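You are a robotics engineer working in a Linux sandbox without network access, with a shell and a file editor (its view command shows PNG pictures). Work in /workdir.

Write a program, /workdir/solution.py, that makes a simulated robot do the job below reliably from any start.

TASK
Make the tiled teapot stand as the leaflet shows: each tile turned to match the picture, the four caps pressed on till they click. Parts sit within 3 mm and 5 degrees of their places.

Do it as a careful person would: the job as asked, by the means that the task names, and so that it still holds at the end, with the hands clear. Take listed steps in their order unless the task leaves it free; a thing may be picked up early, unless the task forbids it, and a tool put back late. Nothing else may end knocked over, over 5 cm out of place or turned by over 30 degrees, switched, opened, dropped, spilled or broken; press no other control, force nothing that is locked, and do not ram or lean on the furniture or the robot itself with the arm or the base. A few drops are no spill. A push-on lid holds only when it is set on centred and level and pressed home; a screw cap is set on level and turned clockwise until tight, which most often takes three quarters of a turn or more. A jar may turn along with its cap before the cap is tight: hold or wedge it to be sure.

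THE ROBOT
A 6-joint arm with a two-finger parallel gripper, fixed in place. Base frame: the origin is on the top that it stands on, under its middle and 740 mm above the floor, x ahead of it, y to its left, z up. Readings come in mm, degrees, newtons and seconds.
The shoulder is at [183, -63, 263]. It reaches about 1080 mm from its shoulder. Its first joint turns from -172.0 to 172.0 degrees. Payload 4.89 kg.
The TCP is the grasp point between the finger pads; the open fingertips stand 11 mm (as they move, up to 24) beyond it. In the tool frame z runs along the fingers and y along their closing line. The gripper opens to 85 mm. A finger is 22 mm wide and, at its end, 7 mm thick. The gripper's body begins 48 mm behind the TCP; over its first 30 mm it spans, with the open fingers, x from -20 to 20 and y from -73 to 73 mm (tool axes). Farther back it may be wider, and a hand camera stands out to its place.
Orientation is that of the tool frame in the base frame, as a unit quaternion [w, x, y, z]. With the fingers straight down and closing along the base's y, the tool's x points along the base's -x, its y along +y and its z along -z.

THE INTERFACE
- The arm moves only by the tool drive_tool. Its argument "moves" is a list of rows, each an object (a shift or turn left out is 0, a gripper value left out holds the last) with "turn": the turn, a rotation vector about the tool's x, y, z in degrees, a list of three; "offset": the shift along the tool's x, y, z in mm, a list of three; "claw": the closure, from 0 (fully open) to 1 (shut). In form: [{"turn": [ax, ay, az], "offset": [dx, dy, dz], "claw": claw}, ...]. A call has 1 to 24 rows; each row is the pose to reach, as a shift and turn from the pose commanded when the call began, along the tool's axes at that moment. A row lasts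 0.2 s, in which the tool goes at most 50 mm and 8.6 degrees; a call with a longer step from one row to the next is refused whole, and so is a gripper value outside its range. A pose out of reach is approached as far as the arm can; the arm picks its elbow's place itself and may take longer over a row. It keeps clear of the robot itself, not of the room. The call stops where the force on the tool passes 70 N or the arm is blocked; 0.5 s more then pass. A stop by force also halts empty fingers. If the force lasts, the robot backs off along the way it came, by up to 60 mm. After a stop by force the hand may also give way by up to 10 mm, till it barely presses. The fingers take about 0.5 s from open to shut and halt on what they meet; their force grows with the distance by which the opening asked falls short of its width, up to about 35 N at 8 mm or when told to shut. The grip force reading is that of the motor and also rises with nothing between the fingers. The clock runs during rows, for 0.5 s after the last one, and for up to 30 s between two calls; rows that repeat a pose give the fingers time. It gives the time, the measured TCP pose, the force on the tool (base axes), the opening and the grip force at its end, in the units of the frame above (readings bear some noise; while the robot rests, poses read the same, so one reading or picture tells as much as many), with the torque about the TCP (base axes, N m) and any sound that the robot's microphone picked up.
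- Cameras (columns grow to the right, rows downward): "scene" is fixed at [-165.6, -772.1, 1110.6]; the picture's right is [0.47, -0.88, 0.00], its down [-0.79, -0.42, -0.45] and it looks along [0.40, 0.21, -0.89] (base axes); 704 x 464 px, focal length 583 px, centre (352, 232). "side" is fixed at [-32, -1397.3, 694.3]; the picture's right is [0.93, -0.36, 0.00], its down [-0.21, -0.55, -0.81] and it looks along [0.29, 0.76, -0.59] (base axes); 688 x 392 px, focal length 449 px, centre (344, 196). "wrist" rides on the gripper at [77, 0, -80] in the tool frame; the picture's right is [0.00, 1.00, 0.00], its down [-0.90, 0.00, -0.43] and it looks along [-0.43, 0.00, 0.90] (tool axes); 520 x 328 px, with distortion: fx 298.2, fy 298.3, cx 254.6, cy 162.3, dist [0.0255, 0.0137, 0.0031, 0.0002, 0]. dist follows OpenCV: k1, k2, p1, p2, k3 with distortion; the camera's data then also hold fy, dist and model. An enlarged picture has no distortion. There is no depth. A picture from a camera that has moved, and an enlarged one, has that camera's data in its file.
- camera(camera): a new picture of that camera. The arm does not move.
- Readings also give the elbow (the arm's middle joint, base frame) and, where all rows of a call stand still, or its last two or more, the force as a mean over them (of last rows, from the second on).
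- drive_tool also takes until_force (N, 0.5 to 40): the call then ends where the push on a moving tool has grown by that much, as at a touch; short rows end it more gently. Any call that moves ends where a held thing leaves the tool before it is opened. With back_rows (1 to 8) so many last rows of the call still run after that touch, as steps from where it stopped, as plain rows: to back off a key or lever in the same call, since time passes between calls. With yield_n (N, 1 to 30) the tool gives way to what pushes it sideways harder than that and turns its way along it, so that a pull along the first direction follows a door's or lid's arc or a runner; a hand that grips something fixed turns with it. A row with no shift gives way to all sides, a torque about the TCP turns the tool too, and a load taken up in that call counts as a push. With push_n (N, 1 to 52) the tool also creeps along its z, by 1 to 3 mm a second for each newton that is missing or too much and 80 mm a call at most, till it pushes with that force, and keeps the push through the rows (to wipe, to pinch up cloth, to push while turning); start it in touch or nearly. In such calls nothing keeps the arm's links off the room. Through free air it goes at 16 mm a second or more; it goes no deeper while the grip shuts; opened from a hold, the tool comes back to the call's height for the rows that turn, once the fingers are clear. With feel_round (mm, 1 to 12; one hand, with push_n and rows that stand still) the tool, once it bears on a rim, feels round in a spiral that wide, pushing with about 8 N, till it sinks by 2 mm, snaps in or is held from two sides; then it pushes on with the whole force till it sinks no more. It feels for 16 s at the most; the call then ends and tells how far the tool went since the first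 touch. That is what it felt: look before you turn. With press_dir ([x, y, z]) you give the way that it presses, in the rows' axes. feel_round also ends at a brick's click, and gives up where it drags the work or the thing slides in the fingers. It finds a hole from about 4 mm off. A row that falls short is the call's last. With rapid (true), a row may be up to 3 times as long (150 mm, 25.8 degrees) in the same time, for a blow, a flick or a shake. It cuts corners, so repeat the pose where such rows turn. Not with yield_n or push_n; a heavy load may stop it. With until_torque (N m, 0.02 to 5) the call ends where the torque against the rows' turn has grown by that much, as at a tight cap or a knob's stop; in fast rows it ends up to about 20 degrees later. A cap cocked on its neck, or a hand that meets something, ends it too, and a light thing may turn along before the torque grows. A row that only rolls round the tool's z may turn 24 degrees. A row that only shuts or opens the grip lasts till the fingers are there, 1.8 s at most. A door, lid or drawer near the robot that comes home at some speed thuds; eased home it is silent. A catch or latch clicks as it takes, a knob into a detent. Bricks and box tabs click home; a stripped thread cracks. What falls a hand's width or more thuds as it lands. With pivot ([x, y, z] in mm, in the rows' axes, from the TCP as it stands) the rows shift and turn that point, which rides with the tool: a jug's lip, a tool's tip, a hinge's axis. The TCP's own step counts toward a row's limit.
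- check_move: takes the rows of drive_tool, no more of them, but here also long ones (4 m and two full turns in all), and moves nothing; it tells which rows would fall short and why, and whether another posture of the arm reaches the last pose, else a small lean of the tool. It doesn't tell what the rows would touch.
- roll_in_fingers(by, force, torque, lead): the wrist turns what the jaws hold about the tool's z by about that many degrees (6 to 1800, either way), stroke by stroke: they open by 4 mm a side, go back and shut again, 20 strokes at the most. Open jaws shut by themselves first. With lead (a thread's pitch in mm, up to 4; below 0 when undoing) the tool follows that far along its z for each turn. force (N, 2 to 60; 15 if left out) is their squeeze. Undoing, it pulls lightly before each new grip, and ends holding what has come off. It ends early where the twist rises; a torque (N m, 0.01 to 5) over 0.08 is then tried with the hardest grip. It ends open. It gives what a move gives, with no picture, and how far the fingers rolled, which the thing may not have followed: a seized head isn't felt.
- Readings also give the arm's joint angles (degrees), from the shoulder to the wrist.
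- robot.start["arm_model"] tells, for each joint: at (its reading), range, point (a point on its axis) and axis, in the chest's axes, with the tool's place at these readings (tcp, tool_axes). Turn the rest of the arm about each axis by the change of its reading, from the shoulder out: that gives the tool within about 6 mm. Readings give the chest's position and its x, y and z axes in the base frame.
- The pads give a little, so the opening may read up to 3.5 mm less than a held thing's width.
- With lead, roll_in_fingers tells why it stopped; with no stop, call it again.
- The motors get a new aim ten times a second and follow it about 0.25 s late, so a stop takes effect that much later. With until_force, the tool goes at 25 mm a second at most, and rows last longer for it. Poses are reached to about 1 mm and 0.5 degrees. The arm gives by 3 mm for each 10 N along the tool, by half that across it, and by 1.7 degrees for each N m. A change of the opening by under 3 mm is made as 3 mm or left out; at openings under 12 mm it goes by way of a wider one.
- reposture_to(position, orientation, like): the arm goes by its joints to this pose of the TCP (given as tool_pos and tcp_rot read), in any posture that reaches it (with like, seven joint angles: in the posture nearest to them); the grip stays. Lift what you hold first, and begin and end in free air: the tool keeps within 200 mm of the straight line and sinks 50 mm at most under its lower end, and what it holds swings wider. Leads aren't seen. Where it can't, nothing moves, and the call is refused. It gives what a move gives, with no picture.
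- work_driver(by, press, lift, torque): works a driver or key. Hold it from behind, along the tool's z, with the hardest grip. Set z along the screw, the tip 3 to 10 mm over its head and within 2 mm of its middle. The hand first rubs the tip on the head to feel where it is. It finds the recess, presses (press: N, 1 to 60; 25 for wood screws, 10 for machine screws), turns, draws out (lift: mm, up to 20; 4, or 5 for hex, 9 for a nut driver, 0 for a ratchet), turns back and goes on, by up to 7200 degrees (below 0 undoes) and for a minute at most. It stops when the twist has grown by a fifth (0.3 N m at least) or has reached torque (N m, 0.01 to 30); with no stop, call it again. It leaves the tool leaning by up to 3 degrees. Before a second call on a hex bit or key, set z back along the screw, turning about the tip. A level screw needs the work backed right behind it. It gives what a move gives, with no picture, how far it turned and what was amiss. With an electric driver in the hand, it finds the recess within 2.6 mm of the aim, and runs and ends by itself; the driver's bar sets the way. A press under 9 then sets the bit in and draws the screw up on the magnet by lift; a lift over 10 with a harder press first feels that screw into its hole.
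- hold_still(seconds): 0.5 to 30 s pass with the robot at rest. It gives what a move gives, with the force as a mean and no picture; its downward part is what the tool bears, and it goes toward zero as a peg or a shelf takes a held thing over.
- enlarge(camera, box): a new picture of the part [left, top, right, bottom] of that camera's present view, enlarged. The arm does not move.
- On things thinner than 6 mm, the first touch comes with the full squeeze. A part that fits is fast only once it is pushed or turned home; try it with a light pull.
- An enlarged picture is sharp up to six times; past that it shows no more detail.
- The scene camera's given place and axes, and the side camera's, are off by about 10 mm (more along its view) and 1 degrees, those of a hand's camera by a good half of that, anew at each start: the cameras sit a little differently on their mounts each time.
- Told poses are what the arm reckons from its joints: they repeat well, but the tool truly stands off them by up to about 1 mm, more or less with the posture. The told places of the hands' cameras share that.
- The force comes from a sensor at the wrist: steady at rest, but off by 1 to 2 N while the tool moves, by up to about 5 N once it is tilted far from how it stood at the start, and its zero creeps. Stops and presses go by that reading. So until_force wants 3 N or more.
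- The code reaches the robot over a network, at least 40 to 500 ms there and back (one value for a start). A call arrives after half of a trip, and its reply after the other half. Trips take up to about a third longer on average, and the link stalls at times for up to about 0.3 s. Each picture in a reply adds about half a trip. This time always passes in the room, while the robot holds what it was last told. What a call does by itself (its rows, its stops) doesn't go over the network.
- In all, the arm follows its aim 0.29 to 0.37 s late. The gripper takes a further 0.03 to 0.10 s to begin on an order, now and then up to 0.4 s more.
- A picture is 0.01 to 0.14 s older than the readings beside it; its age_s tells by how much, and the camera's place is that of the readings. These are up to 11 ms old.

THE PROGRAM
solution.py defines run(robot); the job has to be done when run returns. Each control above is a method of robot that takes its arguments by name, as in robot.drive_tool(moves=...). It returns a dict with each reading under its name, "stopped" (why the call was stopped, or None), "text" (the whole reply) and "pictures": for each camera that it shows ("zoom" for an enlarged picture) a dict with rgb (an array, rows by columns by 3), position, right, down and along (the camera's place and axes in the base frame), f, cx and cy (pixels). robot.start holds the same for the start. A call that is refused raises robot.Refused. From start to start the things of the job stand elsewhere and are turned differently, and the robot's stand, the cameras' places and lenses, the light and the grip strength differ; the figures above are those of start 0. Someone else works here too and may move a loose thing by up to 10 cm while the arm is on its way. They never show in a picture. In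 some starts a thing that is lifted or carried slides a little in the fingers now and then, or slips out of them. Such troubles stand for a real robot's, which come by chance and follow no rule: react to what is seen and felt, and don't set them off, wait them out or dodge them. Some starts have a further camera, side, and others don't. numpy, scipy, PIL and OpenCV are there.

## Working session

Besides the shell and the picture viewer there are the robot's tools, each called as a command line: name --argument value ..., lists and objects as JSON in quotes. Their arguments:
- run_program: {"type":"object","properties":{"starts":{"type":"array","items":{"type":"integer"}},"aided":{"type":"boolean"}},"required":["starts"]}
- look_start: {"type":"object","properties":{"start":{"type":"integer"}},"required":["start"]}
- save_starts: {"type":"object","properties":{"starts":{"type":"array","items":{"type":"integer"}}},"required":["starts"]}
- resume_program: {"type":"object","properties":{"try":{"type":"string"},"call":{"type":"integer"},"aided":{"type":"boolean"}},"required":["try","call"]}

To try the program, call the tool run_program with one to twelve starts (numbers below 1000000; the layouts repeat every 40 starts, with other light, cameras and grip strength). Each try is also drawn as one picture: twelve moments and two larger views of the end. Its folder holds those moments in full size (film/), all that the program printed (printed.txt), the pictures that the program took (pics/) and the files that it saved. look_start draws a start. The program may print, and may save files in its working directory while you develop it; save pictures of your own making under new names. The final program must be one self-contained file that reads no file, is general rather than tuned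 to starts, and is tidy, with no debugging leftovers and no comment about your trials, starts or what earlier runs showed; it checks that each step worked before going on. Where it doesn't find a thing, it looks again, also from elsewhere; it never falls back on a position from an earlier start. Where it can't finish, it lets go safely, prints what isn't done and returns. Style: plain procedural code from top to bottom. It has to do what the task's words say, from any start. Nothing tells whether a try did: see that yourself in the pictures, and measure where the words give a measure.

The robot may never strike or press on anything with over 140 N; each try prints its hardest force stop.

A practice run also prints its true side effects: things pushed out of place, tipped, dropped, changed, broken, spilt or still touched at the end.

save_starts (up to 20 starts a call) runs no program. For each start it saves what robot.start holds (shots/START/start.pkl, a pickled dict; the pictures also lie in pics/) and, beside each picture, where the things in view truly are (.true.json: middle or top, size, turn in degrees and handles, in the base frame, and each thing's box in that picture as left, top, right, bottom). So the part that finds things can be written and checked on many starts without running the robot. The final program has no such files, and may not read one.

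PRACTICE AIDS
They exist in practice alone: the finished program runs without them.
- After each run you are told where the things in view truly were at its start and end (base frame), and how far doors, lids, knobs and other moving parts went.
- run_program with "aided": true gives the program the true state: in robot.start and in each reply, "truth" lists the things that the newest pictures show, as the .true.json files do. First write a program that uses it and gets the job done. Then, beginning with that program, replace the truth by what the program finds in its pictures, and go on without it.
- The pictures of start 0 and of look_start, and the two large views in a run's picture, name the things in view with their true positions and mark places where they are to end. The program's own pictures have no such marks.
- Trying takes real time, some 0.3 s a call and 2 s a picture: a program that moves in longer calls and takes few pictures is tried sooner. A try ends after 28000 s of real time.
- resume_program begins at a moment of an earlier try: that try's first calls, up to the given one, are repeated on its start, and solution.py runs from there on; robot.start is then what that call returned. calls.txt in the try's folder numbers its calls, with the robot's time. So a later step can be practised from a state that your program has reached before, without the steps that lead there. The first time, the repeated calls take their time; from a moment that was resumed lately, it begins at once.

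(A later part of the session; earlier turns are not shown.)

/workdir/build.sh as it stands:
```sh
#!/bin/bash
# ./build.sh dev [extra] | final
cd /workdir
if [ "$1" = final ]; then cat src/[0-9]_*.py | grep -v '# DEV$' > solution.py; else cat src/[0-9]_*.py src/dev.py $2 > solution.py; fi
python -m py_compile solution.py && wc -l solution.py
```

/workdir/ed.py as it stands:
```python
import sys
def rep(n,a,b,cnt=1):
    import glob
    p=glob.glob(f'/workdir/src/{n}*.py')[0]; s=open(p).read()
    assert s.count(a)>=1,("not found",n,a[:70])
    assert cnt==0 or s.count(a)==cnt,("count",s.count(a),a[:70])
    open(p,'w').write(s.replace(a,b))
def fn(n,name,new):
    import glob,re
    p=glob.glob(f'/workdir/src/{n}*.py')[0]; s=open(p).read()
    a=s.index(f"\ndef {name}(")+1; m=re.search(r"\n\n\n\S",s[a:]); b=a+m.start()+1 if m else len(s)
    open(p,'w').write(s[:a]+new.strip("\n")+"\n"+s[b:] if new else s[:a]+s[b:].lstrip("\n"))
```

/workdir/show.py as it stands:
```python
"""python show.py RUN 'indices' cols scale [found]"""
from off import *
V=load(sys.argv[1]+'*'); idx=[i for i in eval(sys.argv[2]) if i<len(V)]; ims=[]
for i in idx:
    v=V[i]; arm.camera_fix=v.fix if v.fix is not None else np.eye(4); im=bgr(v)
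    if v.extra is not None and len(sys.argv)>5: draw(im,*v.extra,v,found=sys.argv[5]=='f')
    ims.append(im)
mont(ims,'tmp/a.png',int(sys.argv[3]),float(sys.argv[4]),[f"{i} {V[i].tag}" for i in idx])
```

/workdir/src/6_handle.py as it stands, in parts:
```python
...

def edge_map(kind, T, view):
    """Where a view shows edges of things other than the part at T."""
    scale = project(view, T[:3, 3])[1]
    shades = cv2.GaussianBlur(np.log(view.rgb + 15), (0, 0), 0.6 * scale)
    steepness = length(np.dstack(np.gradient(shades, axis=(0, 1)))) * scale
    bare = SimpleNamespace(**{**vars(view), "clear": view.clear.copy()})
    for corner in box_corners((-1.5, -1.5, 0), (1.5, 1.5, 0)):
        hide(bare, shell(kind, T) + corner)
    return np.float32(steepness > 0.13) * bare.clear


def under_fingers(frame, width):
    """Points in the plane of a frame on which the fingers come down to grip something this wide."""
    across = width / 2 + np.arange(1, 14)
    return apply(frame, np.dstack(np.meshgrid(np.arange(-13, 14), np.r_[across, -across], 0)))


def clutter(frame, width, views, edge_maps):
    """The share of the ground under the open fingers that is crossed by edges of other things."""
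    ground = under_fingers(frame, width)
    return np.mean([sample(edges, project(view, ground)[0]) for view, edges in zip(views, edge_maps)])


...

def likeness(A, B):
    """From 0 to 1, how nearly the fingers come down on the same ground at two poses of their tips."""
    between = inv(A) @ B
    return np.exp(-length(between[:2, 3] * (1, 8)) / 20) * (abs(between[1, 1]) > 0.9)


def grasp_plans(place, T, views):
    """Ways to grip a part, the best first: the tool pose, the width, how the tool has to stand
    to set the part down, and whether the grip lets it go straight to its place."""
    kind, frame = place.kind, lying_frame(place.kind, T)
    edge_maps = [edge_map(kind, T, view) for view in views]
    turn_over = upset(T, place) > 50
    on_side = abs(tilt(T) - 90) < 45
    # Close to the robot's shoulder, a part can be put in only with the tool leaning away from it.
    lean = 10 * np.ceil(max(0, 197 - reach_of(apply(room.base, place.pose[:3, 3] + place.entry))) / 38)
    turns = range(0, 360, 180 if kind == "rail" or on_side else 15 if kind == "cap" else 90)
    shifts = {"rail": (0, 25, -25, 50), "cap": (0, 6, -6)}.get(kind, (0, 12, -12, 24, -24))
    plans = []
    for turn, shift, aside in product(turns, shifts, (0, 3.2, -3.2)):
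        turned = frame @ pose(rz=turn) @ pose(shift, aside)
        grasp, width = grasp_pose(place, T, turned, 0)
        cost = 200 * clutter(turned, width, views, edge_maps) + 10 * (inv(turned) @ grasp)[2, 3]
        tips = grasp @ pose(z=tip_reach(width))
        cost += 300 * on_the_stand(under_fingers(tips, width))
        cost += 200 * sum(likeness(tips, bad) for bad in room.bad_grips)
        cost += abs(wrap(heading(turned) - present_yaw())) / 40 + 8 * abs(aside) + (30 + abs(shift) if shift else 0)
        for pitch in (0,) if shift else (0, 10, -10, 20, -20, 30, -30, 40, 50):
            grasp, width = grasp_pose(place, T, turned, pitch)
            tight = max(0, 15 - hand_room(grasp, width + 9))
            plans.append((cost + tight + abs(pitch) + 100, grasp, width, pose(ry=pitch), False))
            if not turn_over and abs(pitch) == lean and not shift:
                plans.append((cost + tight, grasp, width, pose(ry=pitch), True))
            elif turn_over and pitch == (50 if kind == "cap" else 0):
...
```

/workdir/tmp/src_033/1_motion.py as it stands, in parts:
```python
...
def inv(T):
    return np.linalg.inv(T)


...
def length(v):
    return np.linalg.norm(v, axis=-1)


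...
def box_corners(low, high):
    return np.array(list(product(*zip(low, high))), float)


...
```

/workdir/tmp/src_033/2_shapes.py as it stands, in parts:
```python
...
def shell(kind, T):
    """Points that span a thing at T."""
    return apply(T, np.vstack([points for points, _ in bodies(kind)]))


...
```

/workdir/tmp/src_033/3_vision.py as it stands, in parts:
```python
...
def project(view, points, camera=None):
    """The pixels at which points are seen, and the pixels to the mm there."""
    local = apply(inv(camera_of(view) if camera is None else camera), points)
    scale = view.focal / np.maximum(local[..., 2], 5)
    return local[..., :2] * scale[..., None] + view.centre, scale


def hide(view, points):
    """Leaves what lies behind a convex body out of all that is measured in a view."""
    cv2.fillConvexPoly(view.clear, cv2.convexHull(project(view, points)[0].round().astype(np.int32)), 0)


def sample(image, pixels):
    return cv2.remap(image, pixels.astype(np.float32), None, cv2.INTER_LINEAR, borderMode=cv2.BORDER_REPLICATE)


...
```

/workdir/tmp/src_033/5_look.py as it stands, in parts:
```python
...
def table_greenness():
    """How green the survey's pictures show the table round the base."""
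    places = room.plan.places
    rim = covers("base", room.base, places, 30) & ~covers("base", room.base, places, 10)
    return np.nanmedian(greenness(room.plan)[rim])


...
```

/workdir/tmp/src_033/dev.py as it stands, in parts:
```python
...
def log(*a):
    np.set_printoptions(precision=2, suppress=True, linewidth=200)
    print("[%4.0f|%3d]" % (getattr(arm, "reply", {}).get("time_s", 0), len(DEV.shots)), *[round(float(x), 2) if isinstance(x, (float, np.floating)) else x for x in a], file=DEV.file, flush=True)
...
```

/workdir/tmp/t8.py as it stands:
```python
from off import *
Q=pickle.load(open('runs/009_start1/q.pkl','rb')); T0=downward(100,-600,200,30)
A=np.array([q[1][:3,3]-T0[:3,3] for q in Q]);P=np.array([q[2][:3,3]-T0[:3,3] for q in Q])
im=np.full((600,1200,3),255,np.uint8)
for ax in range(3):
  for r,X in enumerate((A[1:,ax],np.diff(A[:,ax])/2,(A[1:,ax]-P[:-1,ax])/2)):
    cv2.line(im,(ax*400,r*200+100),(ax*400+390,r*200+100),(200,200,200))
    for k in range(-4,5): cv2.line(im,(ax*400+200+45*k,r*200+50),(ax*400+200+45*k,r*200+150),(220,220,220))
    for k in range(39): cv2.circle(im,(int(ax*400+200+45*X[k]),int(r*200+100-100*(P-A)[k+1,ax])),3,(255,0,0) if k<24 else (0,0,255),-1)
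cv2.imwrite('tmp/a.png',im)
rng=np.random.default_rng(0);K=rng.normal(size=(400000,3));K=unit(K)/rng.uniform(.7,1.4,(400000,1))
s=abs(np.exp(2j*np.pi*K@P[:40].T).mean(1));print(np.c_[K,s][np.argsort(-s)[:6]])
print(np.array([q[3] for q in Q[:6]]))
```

run_program --starts '[52,54,11,41,45,50,83,86,93,98]' --aided true

```text
start 52: the program ran to its end; ended at 1917 s after 1185 calls; force stops 0; side effects: none; picture: runs/033_start52/film.png
truly, at the start (base frame, mm): slate base middle [316.0, -491.0, 18.0], turned -102.0 degrees; flower tile middle [310.0, -296.0, 16.0], turned -87.0 degrees; border tile middle [220.0, -124.0, 16.0], turned -2.0 degrees; corner tile middle [423.0, -203.0, 16.0], turned 129.0 degrees; border tile middle [310.0, -124.0, 16.0], turned -86.0 degrees; corner tile middle [225.0, -198.0, 16.0], turned 90.0 degrees; border tile middle [400.0, -296.0, 16.0], turned 177.0 degrees; corner tile middle [310.0, -210.0, 16.0], turned 88.0 degrees; border tile middle [405.0, -90.0, 16.0], turned -167.0 degrees; corner tile middle [220.0, -296.0, 16.0], turned -178.0 degrees; frame rail middle [263.0, -771.0, 16.0], turned -90.0 degrees; frame rail middle [315.0, -772.0, 16.0], turned -90.0 degrees; frame rail middle [372.0, -772.0, 16.0], turned -90.0 degrees; frame rail middle [424.0, -772.0, 16.0], turned -90.0 degrees; corner cap middle [46.0, -665.0, 6.0], turned -89.0 degrees; corner cap middle [175.0, -825.0, 15.0], turned -146.0 degrees
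truly, at the end (base frame, mm): slate base middle [316.0, -491.0, 18.0], turned -102.0 degrees; flower tile middle [316.0, -490.0, 21.0], turned -102.0 degrees; border tile middle [326.0, -444.0, 21.0], turned 168.0 degrees; corner tile middle [373.0, -454.0, 21.0], turned 168.0 degrees; border tile middle [269.0, -480.0, 21.0], turned -102.0 degrees; corner tile middle [353.0, -548.0, 21.0], turned 78.0 degrees; border tile middle [306.0, -538.0, 21.0], turned -12.0 degrees; corner tile middle [279.0, -433.0, 21.0], turned -102.0 degrees; border tile middle [363.0, -501.0, 21.0], turned 78.0 degrees; corner tile middle [259.0, -528.0, 21.0], turned -12.0 degrees; frame rail middle [333.0, -411.0, 21.0], turned 168.0 degrees; frame rail middle [298.0, -571.0, 21.0], turned 168.0 degrees; frame rail middle [396.0, -508.0, 21.0], turned -102.0 degrees; frame rail middle [235.0, -473.0, 21.0], turned -102.0 degrees; corner cap middle [413.0, -428.0, 35.0], turned -86.0 degrees; corner cap middle [218.0, -554.0, 35.0], turned -9.0 degrees
A step failed: the arm stopped on its way: stopped in row 6: the held thing left the tool; the commanded pose is now the measured one.
A step failed: the fingers met something on their way round the cap.
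A step failed: the fingers met something on their way round the cap.
A step failed: the fingers met something on their way round the cap.
A step failed: the fingers met something on their way round the cap.
A step failed: the fingers met something on their way round the cap.
A step failed: the fingers met something on their way round the cap.
A step failed: the fingers met something on their way round the cap.
A step failed: the fingers met something on their way round the cap.
A step failed: the fingers met something on their way round the cap.
A step failed: the fingers met something on their way round the cap.
A step failed: the fingers met something on their way round the cap.
A step failed: the fingers met something on their way round the cap.
A step failed: the fingers met something on their way round the cap.
A step failed: the fingers met something on their way round the cap.
Not done: cap

start 54: the program ran to its end; ended at 1324 s after 923 calls; force stops 0; side effects: none; picture: runs/033_start54/film.png
truly, at the start (base frame, mm): slate base middle [322.0, -557.0, 18.0], turned -62.0 degrees; flower tile middle [349.0, -325.0, 16.0], turned -83.0 degrees; border tile middle [220.0, -174.0, 16.0], turned -2.0 degrees; corner tile middle [400.0, -260.0, 16.0], turned -92.0 degrees; border tile middle [305.0, -148.0, 16.0], turned -57.0 degrees; corner tile middle [220.0, -260.0, 16.0], turned 2.0 degrees; border tile middle [425.0, -333.0, 16.0], turned -61.0 degrees; corner tile middle [310.0, -260.0, 16.0], turned 88.0 degrees; border tile middle [460.0, -158.0, 13.0], turned 13.0 degrees; corner tile middle [220.0, -346.0, 16.0], turned -178.0 degrees; frame rail middle [260.0, -840.0, 16.0], turned -90.0 degrees; frame rail middle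 [312.0, -840.0, 16.0], turned -90.0 degrees; frame rail middle [369.0, -840.0, 16.0], turned -90.0 degrees; frame rail middle [421.0, -840.0, 16.0], turned -90.0 degrees; corner cap middle [239.0, -723.0, 15.0], turned 167.0 degrees; corner cap middle [150.0, -849.0, 6.0], turned -154.0 degrees
truly, at the end (base frame, mm): slate base middle [322.0, -557.0, 18.0], turned -62.0 degrees; flower tile middle [323.0, -557.0, 21.0], turned -62.0 degrees; border tile middle [299.0, -514.0, 21.0], turned -152.0 degrees; corner tile middle [257.0, -537.0, 21.0], turned -62.0 degrees; border tile middle [365.0, -534.0, 21.0], turned 118.0 degrees; corner tile middle [303.0, -623.0, 21.0], turned 28.0 degrees; border tile middle [345.0, -600.0, 21.0], turned 28.0 degrees; corner tile middle [342.0, -492.0, 21.0], turned -152.0 degrees; border tile middle [280.0, -579.0, 21.0], turned -62.0 degrees; corner tile middle [387.0, -577.0, 21.0], turned 118.0 degrees; frame rail middle [361.0, -629.0, 21.0], turned -152.0 degrees; frame rail middle [283.0, -484.0, 21.0], turned -152.0 degrees; frame rail middle [395.0, -518.0, 21.0], turned 118.0 degrees; frame rail middle [250.0, -595.0, 21.0], turned -62.0 degrees; corner cap middle [433.0, -590.0, 35.0], turned 29.0 degrees; corner cap middle [356.0, -446.0, 35.0], turned -81.0 degrees
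A step failed: the rail is no longer where it was seen.
A step failed: the arm did not get there: stopped in row 10: the held thing left the tool; the commanded pose is now the measured one.
A step failed: the arm did not get there: stopped in row 10: the held thing left the tool; the commanded pose is now the measured one.
The stand is finished.

start 11: the program ran to its end; ended at 2079 s after 1235 calls; force stops 0; side effects: none; picture: runs/033_start11/film.png
truly, at the start (base frame, mm): slate base middle [406.0, 56.0, 18.0], turned -46.0 degrees; flower tile middle [316.0, 185.0, 15.0], turned -90.0 degrees; border tile middle [66.0, 245.0, 16.0], turned 43.0 degrees; corner tile middle [289.0, 360.0, 13.0], turned 123.0 degrees; border tile middle [98.0, 347.0, 14.0], turned 157.0 degrees; corner tile middle [127.0, 184.0, 16.0], turned 47.0 degrees; border tile middle [374.0, 240.0, 14.0], turned -151.0 degrees; corner tile middle [302.0, 277.0, 16.0], turned -38.0 degrees; border tile middle [174.0, 428.0, 13.0], turned 19.0 degrees; corner tile middle [233.0, 116.0, 16.0], turned -136.0 degrees; frame rail middle [566.0, -198.0, 16.0], turned -45.0 degrees; frame rail middle [603.0, -161.0, 16.0], turned -45.0 degrees; frame rail middle [643.0, -121.0, 16.0], turned -45.0 degrees; frame rail middle [680.0, -84.0, 16.0], turned -45.0 degrees; corner cap middle [366.0, -244.0, 6.0], turned 70.0 degrees; corner cap middle [408.0, -347.0, 6.0], turned 164.0 degrees
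truly, at the end (base frame, mm): slate base middle [406.0, 56.0, 18.0], turned -46.0 degrees; flower tile middle [406.0, 57.0, 21.0], turned -46.0 degrees; border tile middle [372.0, 92.0, 21.0], turned -136.0 degrees; corner tile middle [474.0, 55.0, 21.0], turned 134.0 degrees; border tile middle [439.0, 22.0, 21.0], turned 44.0 degrees; corner tile middle [338.0, 58.0, 21.0], turned -46.0 degrees; border tile middle [371.0, 23.0, 21.0], turned -46.0 degrees; corner tile middle [404.0, -12.0, 21.0], turned 44.0 degrees; border tile middle [440.0, 90.0, 21.0], turned 134.0 degrees; corner tile middle [407.0, 125.0, 21.0], turned -136.0 degrees; frame rail middle [349.0, 116.0, 21.0], turned -136.0 degrees; frame rail middle [463.0, -3.0, 21.0], turned -136.0 degrees; frame rail middle [466.0, 113.0, 21.0], turned -46.0 degrees; frame rail middle [347.0, 0.0, 21.0], turned 134.0 degrees; corner cap middle [404.0, -60.0, 35.0], turned 69.0 degrees; corner cap middle [409.0, 172.0, 35.0], turned -167.0 degrees
A step failed: the cap did not come up cleanly.
A step failed: the cap did not come up cleanly.
A step failed: the cap did not come up cleanly.
The stand is finished.

start 41: the program ran to its end; ended at 1480 s after 908 calls; force stops 0; side effects: none; picture: runs/033_start41/film.png
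truly, at the start (base frame, mm): slate base middle [347.0, -564.0, 18.0], turned -105.0 degrees; flower tile middle [296.0, -376.0, 16.0], turned 95.0 degrees; border tile middle [220.0, -174.0, 16.0], turned -2.0 degrees; corner tile middle [461.0, -243.0, 13.0], turned 117.0 degrees; border tile middle [313.0, -222.0, 16.0], turned -107.0 degrees; corner tile middle [220.0, -260.0, 16.0], turned 2.0 degrees; border tile middle [395.0, -377.0, 16.0], turned -11.0 degrees; corner tile middle [299.0, -290.0, 16.0], turned 4.0 degrees; border tile middle [421.0, -125.0, 15.0], turned -121.0 degrees; corner tile middle [220.0, -346.0, 16.0], turned -178.0 degrees; frame rail middle [273.0, -858.0, 16.0], turned -85.0 degrees; frame rail middle [341.0, -807.0, 16.0], turned 98.0 degrees; frame rail middle [382.0, -850.0, 16.0], turned -85.0 degrees; frame rail middle [434.0, -846.0, 16.0], turned -85.0 degrees; corner cap middle [185.0, -768.0, 15.0], turned -153.0 degrees; corner cap middle [191.0, -908.0, 15.0], turned 123.0 degrees
truly, at the end (base frame, mm): 
A step failed: the fingers missed the rail.
The stand is finished.

start 45: the program ran to its end; ended at 2237 s after 1211 calls; force stops 0; side effects: none; picture: runs/033_start45/film.png
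truly, at the start (base frame, mm): slate base middle [412.0, 89.0, 18.0], turned -38.0 degrees; flower tile middle [266.0, 219.0, 16.0], turned 17.0 degrees; border tile middle [66.0, 245.0, 16.0], turned 43.0 degrees; corner tile middle [258.0, 325.0, 16.0], turned -119.0 degrees; border tile middle [91.0, 344.0, 13.0], turned 131.0 degrees; corner tile middle [127.0, 184.0, 16.0], turned 47.0 degrees; border tile middle [367.0, 265.0, 16.0], turned -136.0 degrees; corner tile middle [156.0, 305.0, 16.0], turned -82.0 degrees; border tile middle [194.0, 372.0, 16.0], turned -43.0 degrees; corner tile middle [188.0, 123.0, 16.0], turned -133.0 degrees; frame rail middle [572.0, -199.0, 16.0], turned -44.0 degrees; frame rail middle [609.0, -162.0, 16.0], turned -44.0 degrees; frame rail middle [648.0, -121.0, 16.0], turned -44.0 degrees; frame rail middle [685.0, -84.0, 16.0], turned -44.0 degrees; corner cap middle [453.0, -152.0, 15.0], turned 81.0 degrees; corner cap middle [425.0, -287.0, 6.0], turned 130.0 degrees
truly, at the end (base frame, mm): 
A step failed: the fingers met something on their way round the border tile.
A step failed: the arm stopped on its way: stopped in row 4: the held thing left the tool; the commanded pose is now the measured one.
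A step failed: the arm stopped on its way: stopped in row 5: the held thing left the tool; the commanded pose is now the measured one.
The stand is finished.

start 50: the program ran to its end; ended at 1477 s after 1040 calls; force stops 0; side effects: none; picture: runs/033_start50/film.png
truly, at the start (base frame, mm): slate base middle [341.0, -518.0, 18.0], turned -79.0 degrees; flower tile middle [254.0, -347.0, 14.0], turned -17.0 degrees; border tile middle [220.0, -124.0, 16.0], turned -2.0 degrees; corner tile middle [400.0, -211.0, 16.0], turned -92.0 degrees; border tile middle [310.0, -125.0, 16.0], turned -86.0 degrees; corner tile middle [220.0, -210.0, 16.0], turned 2.0 degrees; border tile middle [332.0, -330.0, 16.0], turned 78.0 degrees; corner tile middle [407.0, -297.0, 16.0], turned -119.0 degrees; border tile middle [428.0, -91.0, 16.0], turned -117.0 degrees; corner tile middle [108.0, -338.0, 7.0], turned 179.0 degrees; frame rail middle [261.0, -906.0, 16.0], turned -83.0 degrees; frame rail middle [312.0, -821.0, 16.0], turned -94.0 degrees; frame rail middle [369.0, -825.0, 16.0], turned -94.0 degrees; frame rail middle [421.0, -829.0, 16.0], turned -94.0 degrees; corner cap middle [256.0, -762.0, 15.0], turned -17.0 degrees; corner cap middle [112.0, -821.0, 6.0], turned 63.0 degrees
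truly, at the end (base frame, mm): slate base middle [341.0, -518.0, 18.0], turned -79.0 degrees; flower tile middle [341.0, -519.0, 21.0], turned 11.0 degrees; border tile middle [332.0, -472.0, 21.0], turned -169.0 degrees; corner tile middle [285.0, -481.0, 21.0], turned -79.0 degrees; border tile middle [293.0, -528.0, 21.0], turned -79.0 degrees; corner tile middle [397.0, -557.0, 21.0], turned 101.0 degrees; border tile middle [350.0, -566.0, 21.0], turned 11.0 degrees; corner tile middle [303.0, -575.0, 21.0], turned 11.0 degrees; border tile middle [388.0, -510.0, 21.0], turned 101.0 degrees; corner tile middle [379.0, -463.0, 21.0], turned -169.0 degrees; frame rail middle [325.0, -437.0, 21.0], turned 11.0 degrees; frame rail middle [356.0, -599.0, 21.0], turned 11.0 degrees; frame rail middle [260.0, -533.0, 21.0], turned 101.0 degrees; frame rail middle [421.0, -501.0, 21.0], turned -79.0 degrees; corner cap middle [244.0, -453.0, 35.0], turned -171.0 degrees; corner cap middle [405.0, -421.0, 35.0], turned -120.0 degrees
A step failed: the corner tile is no longer where it was seen.
The stand is finished.

start 83: the program ran to its end; ended at 1201 s after 859 calls; force stops 0; side effects: none; picture: runs/033_start83/film.png
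truly, at the start (base frame, mm): slate base middle [296.0, -555.0, 18.0], turned 77.0 degrees; flower tile middle [239.0, -767.0, 16.0], turned -127.0 degrees; border tile middle [380.0, -920.0, 16.0], turned -178.0 degrees; corner tile middle [169.0, -837.0, 16.0], turned 178.0 degrees; border tile middle [306.0, -947.0, 16.0], turned -100.0 degrees; corner tile middle [373.0, -834.0, 16.0], turned -174.0 degrees; border tile middle [165.0, -761.0, 16.0], turned -77.0 degrees; corner tile middle [284.0, -841.0, 16.0], turned -88.0 degrees; border tile middle [156.0, -912.0, 16.0], turned -41.0 degrees; corner tile middle [367.0, -749.0, 16.0], turned 6.0 degrees; frame rail middle [336.0, -238.0, 16.0], turned 90.0 degrees; frame rail middle [284.0, -238.0, 16.0], turned 90.0 degrees; frame rail middle [227.0, -238.0, 16.0], turned 90.0 degrees; frame rail middle [175.0, -238.0, 16.0], turned 90.0 degrees; corner cap middle [416.0, -344.0, 15.0], turned 52.0 degrees; corner cap middle [502.0, -282.0, 6.0], turned 136.0 degrees
truly, at the end (base frame, mm): slate base middle [296.0, -556.0, 18.0], turned 77.0 degrees; flower tile middle [295.0, -555.0, 21.0], turned -103.0 degrees; border tile middle [307.0, -508.0, 21.0], turned 166.0 degrees; corner tile middle [260.0, -497.0, 21.0], turned -104.0 degrees; border tile middle [284.0, -603.0, 21.0], turned -13.0 degrees; corner tile middle [354.0, -519.0, 21.0], turned 166.0 degrees; border tile middle [343.0, -567.0, 21.0], turned 76.0 degrees; corner tile middle [238.0, -591.0, 21.0], turned -13.0 degrees; border tile middle [249.0, -543.0, 21.0], turned -103.0 degrees; corner tile middle [332.0, -614.0, 21.0], turned 77.0 degrees; frame rail middle [277.0, -635.0, 21.0], turned 166.0 degrees; frame rail middle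 [315.0, -475.0, 21.0], turned 167.0 degrees; frame rail middle [376.0, -575.0, 21.0], turned 76.0 degrees; frame rail middle [216.0, -536.0, 21.0], turned 77.0 degrees; corner cap middle [235.0, -457.0, 35.0], turned -159.0 degrees; corner cap middle [395.0, -495.0, 35.0], turned -26.0 degrees
A step failed: the arm did not get there: stopped in row 7: the held thing left the tool; the commanded pose is now the measured one.
The stand is finished.

start 86: the program ran to its end; ended at 1114 s after 819 calls; force stops 0; side effects: none; picture: runs/033_start86/film.png
truly, at the start (base frame, mm): slate base middle [291.0, -573.0, 18.0], turned -90.0 degrees; flower tile middle [265.0, -398.0, 14.0], turned 54.0 degrees; border tile middle [170.0, -174.0, 16.0], turned -2.0 degrees; corner tile middle [350.0, -260.0, 16.0], turned -92.0 degrees; border tile middle [315.0, -185.0, 16.0], turned -174.0 degrees; corner tile middle [170.0, -260.0, 16.0], turned 2.0 degrees; border tile middle [364.0, -325.0, 16.0], turned -93.0 degrees; corner tile middle [265.0, -314.0, 16.0], turned 54.0 degrees; border tile middle [406.0, -179.0, 14.0], turned 126.0 degrees; corner tile middle [170.0, -346.0, 16.0], turned -178.0 degrees; frame rail middle [213.0, -854.0, 16.0], turned -89.0 degrees; frame rail middle [265.0, -853.0, 16.0], turned -89.0 degrees; frame rail middle [322.0, -853.0, 16.0], turned -89.0 degrees; frame rail middle [374.0, -852.0, 16.0], turned -89.0 degrees; corner cap middle [79.0, -748.0, 6.0], turned 149.0 degrees; corner cap middle [27.0, -810.0, 6.0], turned 101.0 degrees
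truly, at the end (base frame, mm): 
A step failed: the corner tile is no longer where it was seen.
The stand is finished.

start 93: the program ran to its end; ended at 1331 s after 960 calls; force stops 0; side effects: none; picture: runs/033_start93/film.png
truly, at the start (base frame, mm): slate base middle [285.0, -522.0, 18.0], turned -95.0 degrees; flower tile middle [316.0, -327.0, 16.0], turned 78.0 degrees; border tile middle [220.0, -174.0, 16.0], turned -2.0 degrees; corner tile middle [377.0, -175.0, 16.0], turned 92.0 degrees; border tile middle [303.0, -226.0, 16.0], turned -1.0 degrees; corner tile middle [220.0, -260.0, 16.0], turned 2.0 degrees; border tile middle [454.0, -388.0, 14.0], turned -81.0 degrees; corner tile middle [408.0, -274.0, 16.0], turned -178.0 degrees; border tile middle [456.0, -169.0, 14.0], turned 37.0 degrees; corner tile middle [220.0, -346.0, 16.0], turned -178.0 degrees; frame rail middle [260.0, -840.0, 16.0], turned -90.0 degrees; frame rail middle [312.0, -840.0, 16.0], turned -90.0 degrees; frame rail middle [369.0, -840.0, 16.0], turned -90.0 degrees; frame rail middle [421.0, -840.0, 16.0], turned -90.0 degrees; corner cap middle [91.0, -740.0, 6.0], turned -134.0 degrees; corner cap middle [216.0, -959.0, 15.0], turned -64.0 degrees
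truly, at the end (base frame, mm): 
A step failed: the rail is no longer where it was seen.
A step failed: the arm did not get there: stopped in row 10: the held thing left the tool; the commanded pose is now the measured one.
A step failed: the arm did not get there: stopped in row 5: the held thing left the tool; the commanded pose is now the measured one.
A step failed: the cap did not come up cleanly.
The stand is finished.

start 98: the program ran to its end; ended at 1327 s after 810 calls; force stops 0; side effects: none; picture: runs/033_start98/film.png
truly, at the start (base frame, mm): slate base middle [345.0, -550.0, 18.0], turned -92.0 degrees; flower tile middle [347.0, -372.0, 16.0], turned 15.0 degrees; border tile middle [222.0, -188.0, 16.0], turned 0.0 degrees; corner tile middle [457.0, -256.0, 15.0], turned 179.0 degrees; border tile middle [309.0, -136.0, 14.0], turned -102.0 degrees; corner tile middle [224.0, -274.0, 16.0], turned 4.0 degrees; border tile middle [438.0, -342.0, 16.0], turned -56.0 degrees; corner tile middle [361.0, -293.0, 16.0], turned -3.0 degrees; border tile middle [382.0, -145.0, 16.0], turned 88.0 degrees; corner tile middle [227.0, -360.0, 16.0], turned -176.0 degrees; frame rail middle [286.0, -850.0, 16.0], turned -91.0 degrees; frame rail middle [334.0, -869.0, 16.0], turned -93.0 degrees; frame rail middle [395.0, -851.0, 16.0], turned -91.0 degrees; frame rail middle [447.0, -852.0, 16.0], turned -91.0 degrees; corner cap middle [253.0, -765.0, 15.0], turned 90.0 degrees; corner cap middle [117.0, -807.0, 6.0], turned 179.0 degrees
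truly, at the end (base frame, mm): slate base middle [345.0, -550.0, 18.0], turned -92.0 degrees; flower tile middle [345.0, -550.0, 21.0], turned -2.0 degrees; border tile middle [347.0, -501.0, 21.0], turned 178.0 degrees; corner tile middle [392.0, -599.0, 21.0], turned 88.0 degrees; border tile middle [296.0, -548.0, 21.0], turned -92.0 degrees; corner tile middle [295.0, -597.0, 21.0], turned -2.0 degrees; border tile middle [393.0, -551.0, 21.0], turned 88.0 degrees; corner tile middle [395.0, -503.0, 21.0], turned 178.0 degrees; border tile middle [343.0, -598.0, 21.0], turned -2.0 degrees; corner tile middle [299.0, -500.0, 21.0], turned -92.0 degrees; frame rail middle [342.0, -632.0, 21.0], turned 178.0 degrees; frame rail middle [347.0, -468.0, 21.0], turned 178.0 degrees; frame rail middle [427.0, -553.0, 21.0], turned -92.0 degrees; frame rail middle [263.0, -548.0, 21.0], turned -92.0 degrees; corner cap middle [424.0, -635.0, 35.0], turned -62.0 degrees; corner cap middle [260.0, -630.0, 35.0], turned 57.0 degrees
The stand is finished.
```

```bash
cd /workdir; ./lg 033_start52 1000 1500 150 | sed 's/| truth/|/' | grep -e 'plan cost' -e TROUBLE -e '=====' -e ' -> ' -e pregr -e gripp | tail -42
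```

```text
[1072|170] -> [ 219.23 -938.87 6. ] yaw 0.0 tilt 0.0 q 0.88 | off [ 44.2 -113.9 -9. ] yaw -146.0 tilt 0
[1072|170] plan cost 314.88 yaw -120.0 lean 10.0 stance [ 0. 10. 0.] False room 314.46
[1081|171] pregrasp [-0.15 -0.09 -0.24 -0.01 0.08 0.02] 0.9
[1087|171] gripped 16.1 of 15.9 force [-0.5 -0.1 0.5] [ 0.08 0.48 0.22 -0.14 -0.13 0.11]
[1092|172] TROUBLE the arm stopped on its way: stopped in row 6: the held thing left the tool; the commanded pose is now the measured one
[1094|172] ===== cap [-82. 82.] call 718
[1113|176] -> [ 164.57 -788.29 8.78] yaw -25.26 tilt 82.03 q 0.73 | off [-10.4 36.7 -6.2] yaw -146.0 tilt 0
[1134|180] -> [ 213.69 -764.34 15. ] yaw 0.0 tilt 0.0 q 0.85 | off [38.7 60.7 0. ] yaw -146.0 tilt 0
[1134|180] plan cost 206.9 yaw -60.0 lean 0.0 stance [0. 0. 0.] True room 221.08
[1142|181] pregrasp [-0. -0.3 -0.13 -0.03 0.02 0.03] 0.93
[1147|181] gripped 15.6 of 15.9 force [-0.6 -0.5 0.4] [ 0.13 0.29 -0.14 0.1 -0.06 -0.1 ]
[1192|184] ===== cap [-82. -82.] call 768
[1209|188] -> [ 175.52 -825.3 15. ] yaw 0.0 tilt 0.0 q 0.89 | off [ 0.5 -0.3 0. ] yaw -146.0 tilt 0
[1209|188] plan cost 217.38 yaw -105.0 lean 0.0 stance [0. 0. 0.] True room 284.16
[1217|189] pregrasp [-0.2 -0.05 -0.1 -0.02 -0.04 -0.01] 0.94
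[1223|189] gripped 15.6 of 15.9 force [0.2 0.1 0.3] [-0.32 -0.21 0.56 0. -0. -0.05]
[1275|192] ===== cap [ 82. -82.] call 806
[1295|196] -> [ 163.94 -787.93 8.22] yaw -33.59 tilt 89.13 q 0.86 | off [ -54.1 -233.9 -26.8] yaw -9.0 tilt 0
[1295|196] plan cost 220.22 yaw 160.19 lean 50.0 stance [ 0. -33. 0.] False room 189.05
[1310|197] pregrasp [-0.46 -0.17 0.22 0.02 -0.16 0.1 ] 0.89
[1315|197] TROUBLE the fingers met something on their way round the cap
[1315|197] ===== cap [ 82. -82.] call 826
[1335|201] -> [ 164.04 -787.95 7.93] yaw -9.94 tilt 88.91 q 0.88 | off [ -54. -234. -27.1] yaw -9.0 tilt 0
[1335|201] plan cost 292.03 yaw 159.89 lean 50.0 stance [ 0. -33. 0.] False room 192.51
[1346|202] pregrasp [-0.89 -0.19 -0.16 -0. -0.11 0.05] 0.85
[1351|202] TROUBLE the fingers met something on their way round the cap
[1351|202] ===== cap [ 82. -82.] call 845
[1382|209] -> [ 164.04 -787.86 8.02] yaw -9.24 tilt 86.88 q 0.86 | off [ -54. -233.9 -27. ] yaw -9.0 tilt 0
[1382|209] plan cost 320.21 yaw 160.64 lean 50.0 stance [ 0. -33. 0.] False room 184.88
[1392|210] pregrasp [ 0.18 0.1 0.23 -0.01 -0.12 -0.03] 0.95
[1397|210] TROUBLE the fingers met something on their way round the cap
[1397|210] ===== cap [ 82. -82.] call 872
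[1428|217] -> [ 163.98 -787.98 8.09] yaw -12.53 tilt 87.22 q 0.87 | off [ -54. -234. -26.9] yaw -9.0 tilt 0
[1428|217] plan cost 472.41 yaw 160.7 lean 50.0 stance [ 0. -33. 0.] False room 190.21
[1437|218] pregrasp [-0.46 0.08 0.1 0.1 -0.15 0.04] 0.95
[1442|218] TROUBLE the fingers met something on their way round the cap
[1442|218] ===== cap [ 82. -82.] call 899
[1473|225] -> [ 164.14 -787.93 8.17] yaw -16.66 tilt 86.87 q 0.86 | off [ -53.9 -233.9 -26.8] yaw -9.0 tilt 0
[1473|225] plan cost 502.52 yaw 160.54 lean 50.0 stance [ 0. -33. 0.] False room 185.21
[1482|226] pregrasp [-0.01 0.05 -0.05 -0.03 -0.07 -0.07] 0.89
[1487|226] TROUBLE the fingers met something on their way round the cap
[1487|226] ===== cap [ 82. -82.] call 926
```

```bash
cd /workdir && python show.py 033_start52 '[192,193,194,195,196,201]' 3 0.9
```

```text
(no output)
```

View /workdir/tmp/a.png

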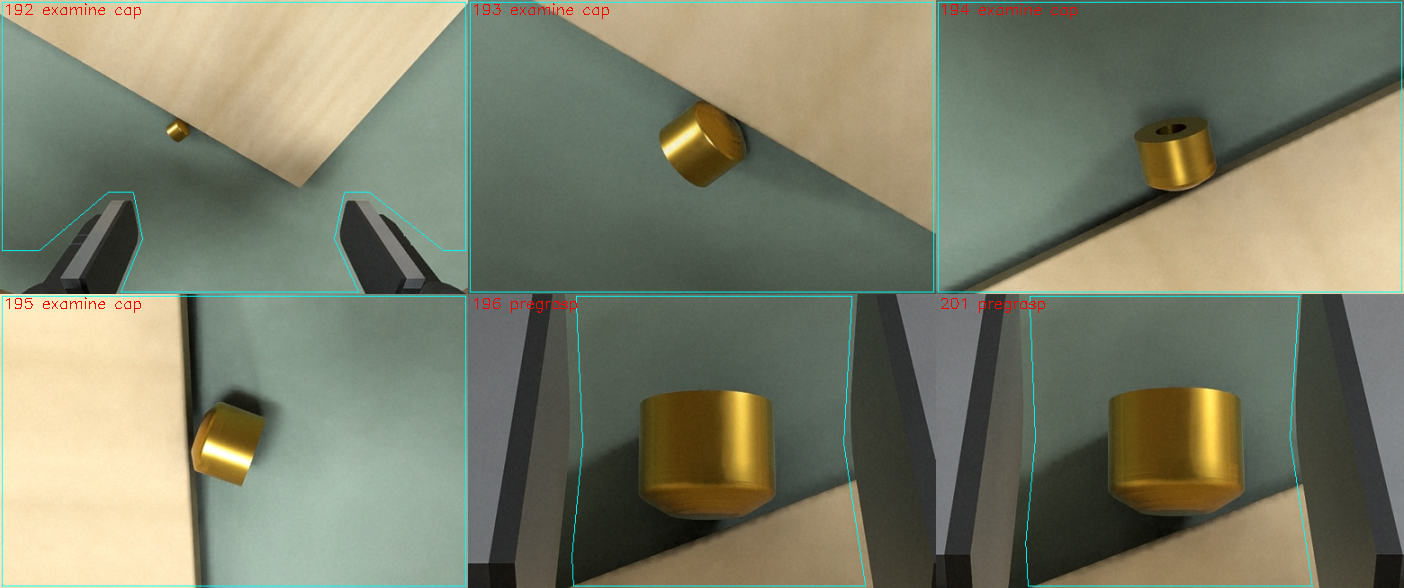

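```bash
cd /workdir && ./lg 033_start52 1280 2000 150 | sed 's/| truth/|/' | grep -e 'plan cost' ; grep -n "drive_tool" runs/033_start52/calls.txt | sed -n '1,2p'; sed -n '818,828p' runs/033_start52/calls.txt | cut -c1-200
```

```text
[1295|196] plan cost 220.22 yaw 160.19 lean 50.0 stance [ 0. -33. 0.] False room 189.05
[1335|201] plan cost 292.03 yaw 159.89 lean 50.0 stance [ 0. -33. 0.] False room 192.51
[1382|209] plan cost 320.21 yaw 160.64 lean 50.0 stance [ 0. -33. 0.] False room 184.88
[1428|217] plan cost 472.41 yaw 160.7 lean 50.0 stance [ 0. -33. 0.] False room 190.21
[1473|225] plan cost 502.52 yaw 160.54 lean 50.0 stance [ 0. -33. 0.] False room 185.21
[1518|233] plan cost 604.3 yaw 160.34 lean 50.0 stance [ 0. -33. 0.] False room 188.54
[1562|241] plan cost 716.23 yaw 160.44 lean 50.0 stance [ 0. -33. 0.] False room 190.8
[1633|253] plan cost 737.94 yaw 159.5 lean 50.0 stance [ 0. -33. 0.] False room 188.45
[1677|261] plan cost 883.1 yaw 160.42 lean 50.0 stance [ 0. -33. 0.] False room 188.29
[1722|269] plan cost 946.6 yaw 160.38 lean 50.0 stance [ 0. -33. 0.] False room 191.07
[1768|277] plan cost 974.46 yaw 159.28 lean 0.0 stance [0. 0. 0.] False room 277.81
[1811|285] plan cost 1092.16 yaw 160.56 lean 0.0 stance [0. 0. 0.] False room 281.85
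[1854|293] plan cost 1154.07 yaw 160.64 lean 50.0 stance [ 0. -33. 0.] False room 185.02
[1898|301] plan cost 1258.6 yaw 160.45 lean 0.0 stance [0. 0. 0.] False room 279.99
2:2 2.9 s drive_tool
5:5 6.1 s drive_tool
818 1295.1 s enlarge
819 1298.8 s drive_tool
820 1299.1 s check_move
821 1305.0 s drive_tool
822 1310.2 s drive_tool
823 1310.4 s enlarge
824 1311.9 s drive_tool
825 1314.0 s drive_tool
826 1315.3 s drive_tool
827 1315.6 s check_move
828 1318.9 s drive_tool
```

```bash
cd /workdir && python - <<'E'
from ed import *
fn(6,'edge_map','''
def clutter_map(kind, T, view):
    """Where a view shows edges of things other than the part at T.

    Round a part on the bare table, all that is not table stands higher, and counts much more.
    """
    scale = project(view, T[:3, 3])[1]
    shades = cv2.GaussianBlur(np.log(view.rgb + 15), (0, 0), 0.6 * scale)
    steepness = length(np.dstack(np.gradient(shades, axis=(0, 1)))) * scale
    higher = (shades[..., 1] - shades[..., 0] < table_greenness() - 0.15) & (T[2, 3] < 11)
    bare = SimpleNamespace(**{**vars(view), "clear": view.clear.copy()})
    for corner in box_corners((-1.5, -1.5, 0), (1.5, 1.5, 0)):
        hide(bare, shell(kind, T) + corner)
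    return np.float32((steepness > 0.13) + 7 * higher) * bare.clear
''')
fn(6,'clutter','''
def clutter(frame, width, views, maps):
    """How cluttered the ground under the open fingers is."""
    ground = under_fingers(frame, width)
    return np.mean([sample(one, project(view, ground)[0]) for view, one in zip(views, maps)])
''')
rep(6,"edge_maps = [edge_map(kind, T, view) for view in views]","maps = [clutter_map(kind, T, view) for view in views]")
rep(6,"views, edge_maps)","views, maps)")
fn(6,'likeness','''
def likeness(kind, A, B):
    """From 0 to 1, how nearly the fingers come down on the same ground at two poses of their tips."""
    between = inv(A) @ B
    return np.exp(-length(between[:2, 3] / (8 if kind == "cap" else 20, 3.5))) * (abs(between[1, 1]) > 0.9)
''')
rep(6,"likeness(tips, bad)","likeness(kind, tips, bad)")
rep(6,'''    turns = range(0, 360, 180 if kind == "rail" or on_side else 15 if kind == "cap" else 90)
''','''    turns = range(0, 360, (90 if on_side else 15) if kind == "cap" else 180 if kind == "rail" or on_side else 90)
''')
rep(6,'''"cap": (0, 6, -6)}''','''"cap": (0, 6, -6, 12, -12)}''')
E
cat fake.py | head -50; cat t8.py
```

```text
from off import *
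import off
class Fake:
    class Refused(Exception): pass
    def __init__(s): s.calls=0; s.flips=0
    def rep(s,T,a):
        x,y,z,w=Rotation.from_matrix(T[:3,:3]).as_quat()
        return {"tcp_rot":[w,x,y,z],"tool_pos":T[:3,3],"joint angles":a,"grip_width":arm.width,"ft_force":[0,0,0],"text":"time_s","stopped":None}
    def check_move(s,moves): return {"text":"ok"}
    def drive_tool(s,moves,**k):
        a=arm.angles
        for m in moves:
            T=arm.aim@pose(*m['offset'],*m['turn']); r=solve_joints(T,a)
            if 'claw' in m: arm.width=85*(1-m['claw'])
            if r is None: raise Exception('fake unreachable')
            a=r[0]
        return s.rep(T,a)
    def reposture_to(s,position,orientation,like):
        w,x,y,z=orientation; T=pose(*position,*Rotation.from_quat([x,y,z,w]).as_rotvec(degrees=True))
        a=solve_joints(T,np.array(like))[0]; s.flips+=a[5]*arm.angles[5]<0
        return s.rep(T,a)
arm.robot=Fake()
from fake import *
import sys
off.taken_now=lambda m,r: np.zeros((0,3))
ims=[]
for run in ['027_start12','027_start7','027_start6','027_start14','027_start18','027_start19','025_start3','026_start4','026_start5']:
    calls=restore(run); restore(run,calls[0]); room.plan=pickle.load(open(f'runs/{run}/plan.pkl','rb')); arm.robot=Fake(); arm.reply={}
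    im=room.plan.rgb[:,:,::-1].clip(0,255).astype(np.uint8).copy()
    px=lambda p: ((p[...,:2]-room.plan.places[0,0,:2])/CELL).round().astype(np.int32)
    for kind,roll,stance,side,col in (('rail',90,pose(rx=-50),1,(255,0,255)),('rail',0,pose(),-1,(0,0,255)),('cap',0,pose(ry=-33),1,(255,0,0)),('corner tile',0,pose(),1,(0,255,255))):
        arm.side=side; arm.held=None
        P=pose(*room.middle[:2],16,rz=-94)@pose(rx=roll); g,w=grasp_pose(kind,P,lying_frame(kind,P),0)
        arm.aim=arm.tool=pose(z=100)@g; arm.angles=usual_angles(arm.aim,1); arm.width=w
        arm.held=SimpleNamespace(kind=kind,width=w,grasp=g,stance=stance,grip=inv(g)@P)
        t=time.time(); T=next(T for T in resting_poses(arm.held) if best_posture(at_travel_height(T),T)[0]>8 or T is g)
        print(run,kind,roll,side,T is g,(T@arm.held.grip)[:2,3],round(time.time()-t,1))
        cv2.polylines(im,[cv2.convexHull(px(shell(kind,T@arm.held.grip)))],True,col,2)
    ims.append(im[::-1])
cv2.imwrite('tmp/a.png',cv2.resize(np.vstack([np.hstack(ims[k:k+3]) for k in (0,3,6)]),None,fx=.75,fy=.75,interpolation=cv2.INTER_AREA))
```

```bash
cd /workdir && echo 'DEV.resume = ("033_start52", 806)' > src/x_res.py && ./build.sh dev src/x_res.py; ./lg 033_start11 1500 2100 170 | sed 's/| truth/|/' | grep -e 'plan cost' -e TROUBLE -e '=====' -e ' -> ' -e held -e gripp | tail -42;  ./lg 033_start41 0 2100 170 | sed 's/| truth/|/' | grep -B5 -A12 TROUBLE
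```

```text
1818 solution.py
[1553|227] held [-0.04 -0.08 0. ] [ 0.25 0.14 -0.07] at [-0.09 0.14 20.2 ] q 1.0 w 16.1 | off [188.2 -57.9 49.4] yaw 70.0 tilt 0
[1561|229] held [-0.01 -0.13 0. ] [ 0.01 0.03 -0.09] at [-0.08 0.17 20.12] q 1.0 w 16.1 | off [-119.2 -113.3 39. ] yaw -167.0 tilt 0
[1577|229] ===== cap [-82. -82.] call 963
[1636|237] -> [ 365.68 -244.09 6. ] yaw 0.0 tilt 0.0 q 0.87 | off [-0.3 -0.1 0. ] yaw 70.0 tilt 0
[1636|237] plan cost 203.52 yaw 90.0 lean 0.0 stance [0. 0. 0.] True room 143.75
[1647|238] gripped 16.1 of 15.9 force [ 0.3 -0.3 -0.5] [-0.04 -0.17 0.06 -0.16 -0. -0. ]
[1650|239] held [ 0.01 -0.1 -0. ] [ 0.06 0.16 -0.08] at [ 0.09 0.16 20.1 ] q 0.97 w 16.1 | off [-0.6 0.2 -0. ] yaw 70.0 tilt 0
[1658|241] held [-0. -0.1 -0. ] [ 0.05 -0.02 -0.08] at [ 0.15 0.14 20.02] q 1.0 w 16.1 | off [-0.1 -0. 0.3] yaw 69.0 tilt 0
[1674|241] ===== cap [ 82. -82.] call 1016
[1695|245] -> [ 626.4 -357.28 6. ] yaw 0.0 tilt 180.0 q 0.87 | off [ 222.4 -297.3 -29. ] yaw 69.0 tilt 0
[1695|245] plan cost 206.43 yaw -60.0 lean 50.0 stance [ 0. -33. 0.] False room 263.35
[1718|246] gripped 16.1 of 15.9 force [-1.6 -1.8 1.9] [-0.1 0.34 -0.19 -0.07 -0.02 0.23]
[1721|247] held [-0.21 -0.57 -0.25] [0.25 0.21 0.25] at [-5.9 0.21 23.3 ] q 0.9 w 16.1 | off [ 221.3 -297.5 11. ] yaw 69.0 tilt 0
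[1756|253] -> [ 506.27 -407.35 8.59] yaw 99.24 tilt 89.48 q 0.88 | off [ 102.3 -347.4 -26.4] yaw 69.0 tilt 0
[1776|257] -> [ 506. -407.32 8.43] yaw 95.56 tilt 88.93 q 0.88 | off [ 102. -347.3 -26.6] yaw 69.0 tilt 0
[1776|257] plan cost 193.15 yaw -75.42 lean 50.0 stance [ 0. -33. 0.] False room 242.76
[1796|258] gripped 15.6 of 15.9 force [-1.1 -2.1 1.4] [ 0.18 0.09 -0.05 -0.01 -0.08 0.06]
[1798|259] held [ 0.04 -0.32 -0.03] [ 1.19 0.25 -1.04] at [-3.93 0.25 22.92] q 0.95 w 15.6 | off [ 101.6 -347.3 13.2] yaw 69.0 tilt 0
[1804|259] TROUBLE the cap did not come up cleanly
[1804|259] ===== cap [ 82. -82.] call 1085
[1824|263] -> [ 505.58 -407.64 8.47] yaw -125.34 tilt 90.04 q 0.87 | off [ 101.6 -347.6 -26.5] yaw 69.0 tilt 0
[1824|263] plan cost 260.55 yaw -74.74 lean 50.0 stance [ 0. -33. 0.] False room 237.36
[1840|264] gripped 15.6 of 15.9 force [-1.2 -2.2 1.4] [-0.15 0.04 -0.22 0.01 -0.13 -0.06]
[1843|265] held [ 0.41 0.03 -0.34] [ 2.14 0.32 -1.79] at [-2.14 0.32 21.95] q 0.95 w 15.6 | off [ 98.3 -348.1 15.3] yaw 69.0 tilt 0
[1850|265] TROUBLE the cap did not come up cleanly
[1850|265] ===== cap [ 82. -82.] call 1109
[1886|272] -> [ 505.29 -408.27 8.64] yaw 79.36 tilt 89.54 q 0.88 | off [ 101.3 -348.3 -26.4] yaw 69.0 tilt 0
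[1886|272] plan cost 309.83 yaw -72.19 lean 50.0 stance [ 0. -33. 0.] False room 234.94
[1908|273] gripped 16.1 of 15.9 force [-0.7 -2.2 2.1] [-0.05 -0.04 0.16 0.13 -0.05 0.01]
[1910|274] held [-0.32 -0.2 0.26] [ 1.47 0.02 -1.25] at [-3.31 0.02 22.4 ] q 0.9 w 16.1 | off [ 104.6 -346.9 14.8] yaw 69.0 tilt 0
[1917|274] TROUBLE the cap did not come up cleanly
[1917|274] ===== cap [ 82. -82.] call 1144
[1954|281] -> [ 506.72 -407.99 8.78] yaw 101.32 tilt 85.88 q 0.82 | off [ 102.7 -348. -26.2] yaw 69.0 tilt 0
[1954|281] plan cost 387.07 yaw -74.35 lean 50.0 stance [ 0. -33. 0.] False room 243.11
[1974|282] gripped 16.1 of 15.9 force [-1.2 -1.3 1.6] [ 0.1 -0.16 0.09 0.09 0.08 0.09]
[1977|283] held [-0.44 0.91 0.32] [ 0.81 0.51 -0.46] at [-4.29 0.51 23.35] q 0.86 w 16.1 | off [ 104.8 -347.1 13.2] yaw 69.0 tilt 0
[2013|289] -> [ 426.99 -430.98 6. ] yaw 0.0 tilt 0.0 q 0.87 | off [ 23. -371. -29.] yaw 69.0 tilt 0
[2013|289] plan cost 206.26 yaw 90.0 lean 0.0 stance [0. 0. 0.] True room 276.93
[2027|290] gripped 16.1 of 15.9 force [ 0. -0.3 0.2] [-0.41 -0.03 0.26 -0.08 0.08 0.08]
[2030|291] held [-0.06 -0.12 -0. ] [-0.01 0.15 -0.07] at [ 0.37 0.15 19.77] q 1.0 w 16.1 | off [ 23.2 -370.8 11.1] yaw 69.0 tilt 0
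[2039|293] held [-0.01 -0.1 -0. ] [ 0.02 -0. -0.07] at [ 0.4 0.15 19.71] q 1.0 w 16.1 | off [ 112.6 -118.1 38.8] yaw -167.0 tilt 0
[2057|293] ===== None None call 1222
[ 150| 25] examine rail [ 271.41 -857.22 14. ] 0.99 [(0.95, 4), (0.61, 89)]
[ 153| 27] -> [ 272.7 -858.73 16.8 ] yaw 94.54 tilt 0.28 q 0.94 | off [-0.3 -0.7 0.8] yaw -85.0 tilt 0
[ 153| 27] plan cost 194.31 yaw 94.54 lean 0.0 stance [0. 0. 0.] True room 229.94
[ 161| 28] pregrasp [ 0.39 0.04 -0.34 0.08 -0.22 -0.1 ] 0.81
[ 167| 28] gripped 3.6 of 18.0 force [-0.1 1.2 -0.4] [-0.33 0.49 -0.7 -0.01 0.16 0.09]
[ 168| 28] TROUBLE the fingers missed the rail
[ 168| 28] ===== rail [ 0. -82.] call 91
[ 176| 29] examine rail [ 272.7 -858.73 16.8 ] 2.0 [(0.96, 49), (0.91, 87), (0.64, 89)]
[ 179| 31] -> [ 224.72 -848.06 18.08] yaw 98.84 tilt 0.84 q 0.92 | off [-0.3 -1.1 2.1] yaw -81.0 tilt 0
[ 179| 31] plan cost 198.37 yaw 98.84 lean 0.0 stance [0. 0. 0.] True room 265.76
[ 189| 32] pregrasp [ 0.97 0.31 -0.55 0.04 -0.24 -0.25] 0.82
[ 194| 32] gripped 18.0 of 18.0 force [-0.2 1.6 0.1] [-0.49 0.99 -0.91 -0.07 -0.09 -0.09]
[ 197| 33] held [ 0.02 -0.84 0.08] [-0.03 0.08 0.03] at [-15.27 0.08 20.63] q 0.67 w 18.0 | off [-0.5 -0. 1.7] yaw -81.0 tilt 0
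[ 202| 34] base check [ 0.25 0.32 -0.15] 0.85
[ 206| 35] held [ 0. -0.53 -0.09] [-0.27 -0.08 0.01] at [-15.54 0. 20.64] q 0.93 w 18.0 | off [ 0. -0.2 1.8] yaw 166.0 tilt 1
[ 212| 35] lined up 2 [ 0.57 -0.4 0.61 -0.13]
[ 216| 35] lowered [ 0.26 0.12 1.19 0.07 0.49 -0.03] F [0.1 1.1 0.3] [-0.18, -0.07, 0.0]
[ 225| 35] rail top 27.68 -0.32 [-0.2 2. 0.8]
```

resume_program --try "033_start52" --call 806 --aided true

```text
start 52: the program ran to its end; ended at 1663 s after 230 calls; force stops 0; side effects: none; picture: runs/034_start52/film.png
truly, at the start (base frame, mm): slate base middle [316.0, -491.0, 18.0], turned -102.0 degrees; flower tile middle [310.0, -296.0, 16.0], turned -87.0 degrees; border tile middle [220.0, -124.0, 16.0], turned -2.0 degrees; corner tile middle [423.0, -203.0, 16.0], turned 129.0 degrees; border tile middle [310.0, -124.0, 16.0], turned -86.0 degrees; corner tile middle [225.0, -198.0, 16.0], turned 90.0 degrees; border tile middle [400.0, -296.0, 16.0], turned 177.0 degrees; corner tile middle [310.0, -210.0, 16.0], turned 88.0 degrees; border tile middle [405.0, -90.0, 16.0], turned -167.0 degrees; corner tile middle [220.0, -296.0, 16.0], turned -178.0 degrees; frame rail middle [263.0, -771.0, 16.0], turned -90.0 degrees; frame rail middle [315.0, -772.0, 16.0], turned -90.0 degrees; frame rail middle [372.0, -772.0, 16.0], turned -90.0 degrees; frame rail middle [424.0, -772.0, 16.0], turned -90.0 degrees; corner cap middle [46.0, -665.0, 6.0], turned -89.0 degrees; corner cap middle [175.0, -825.0, 15.0], turned -146.0 degrees
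truly, at the end (base frame, mm): 
A step failed: the arm stopped on its way: stopped in row 5: the held thing left the tool; the commanded pose is now the measured one.
The stand is finished.
```

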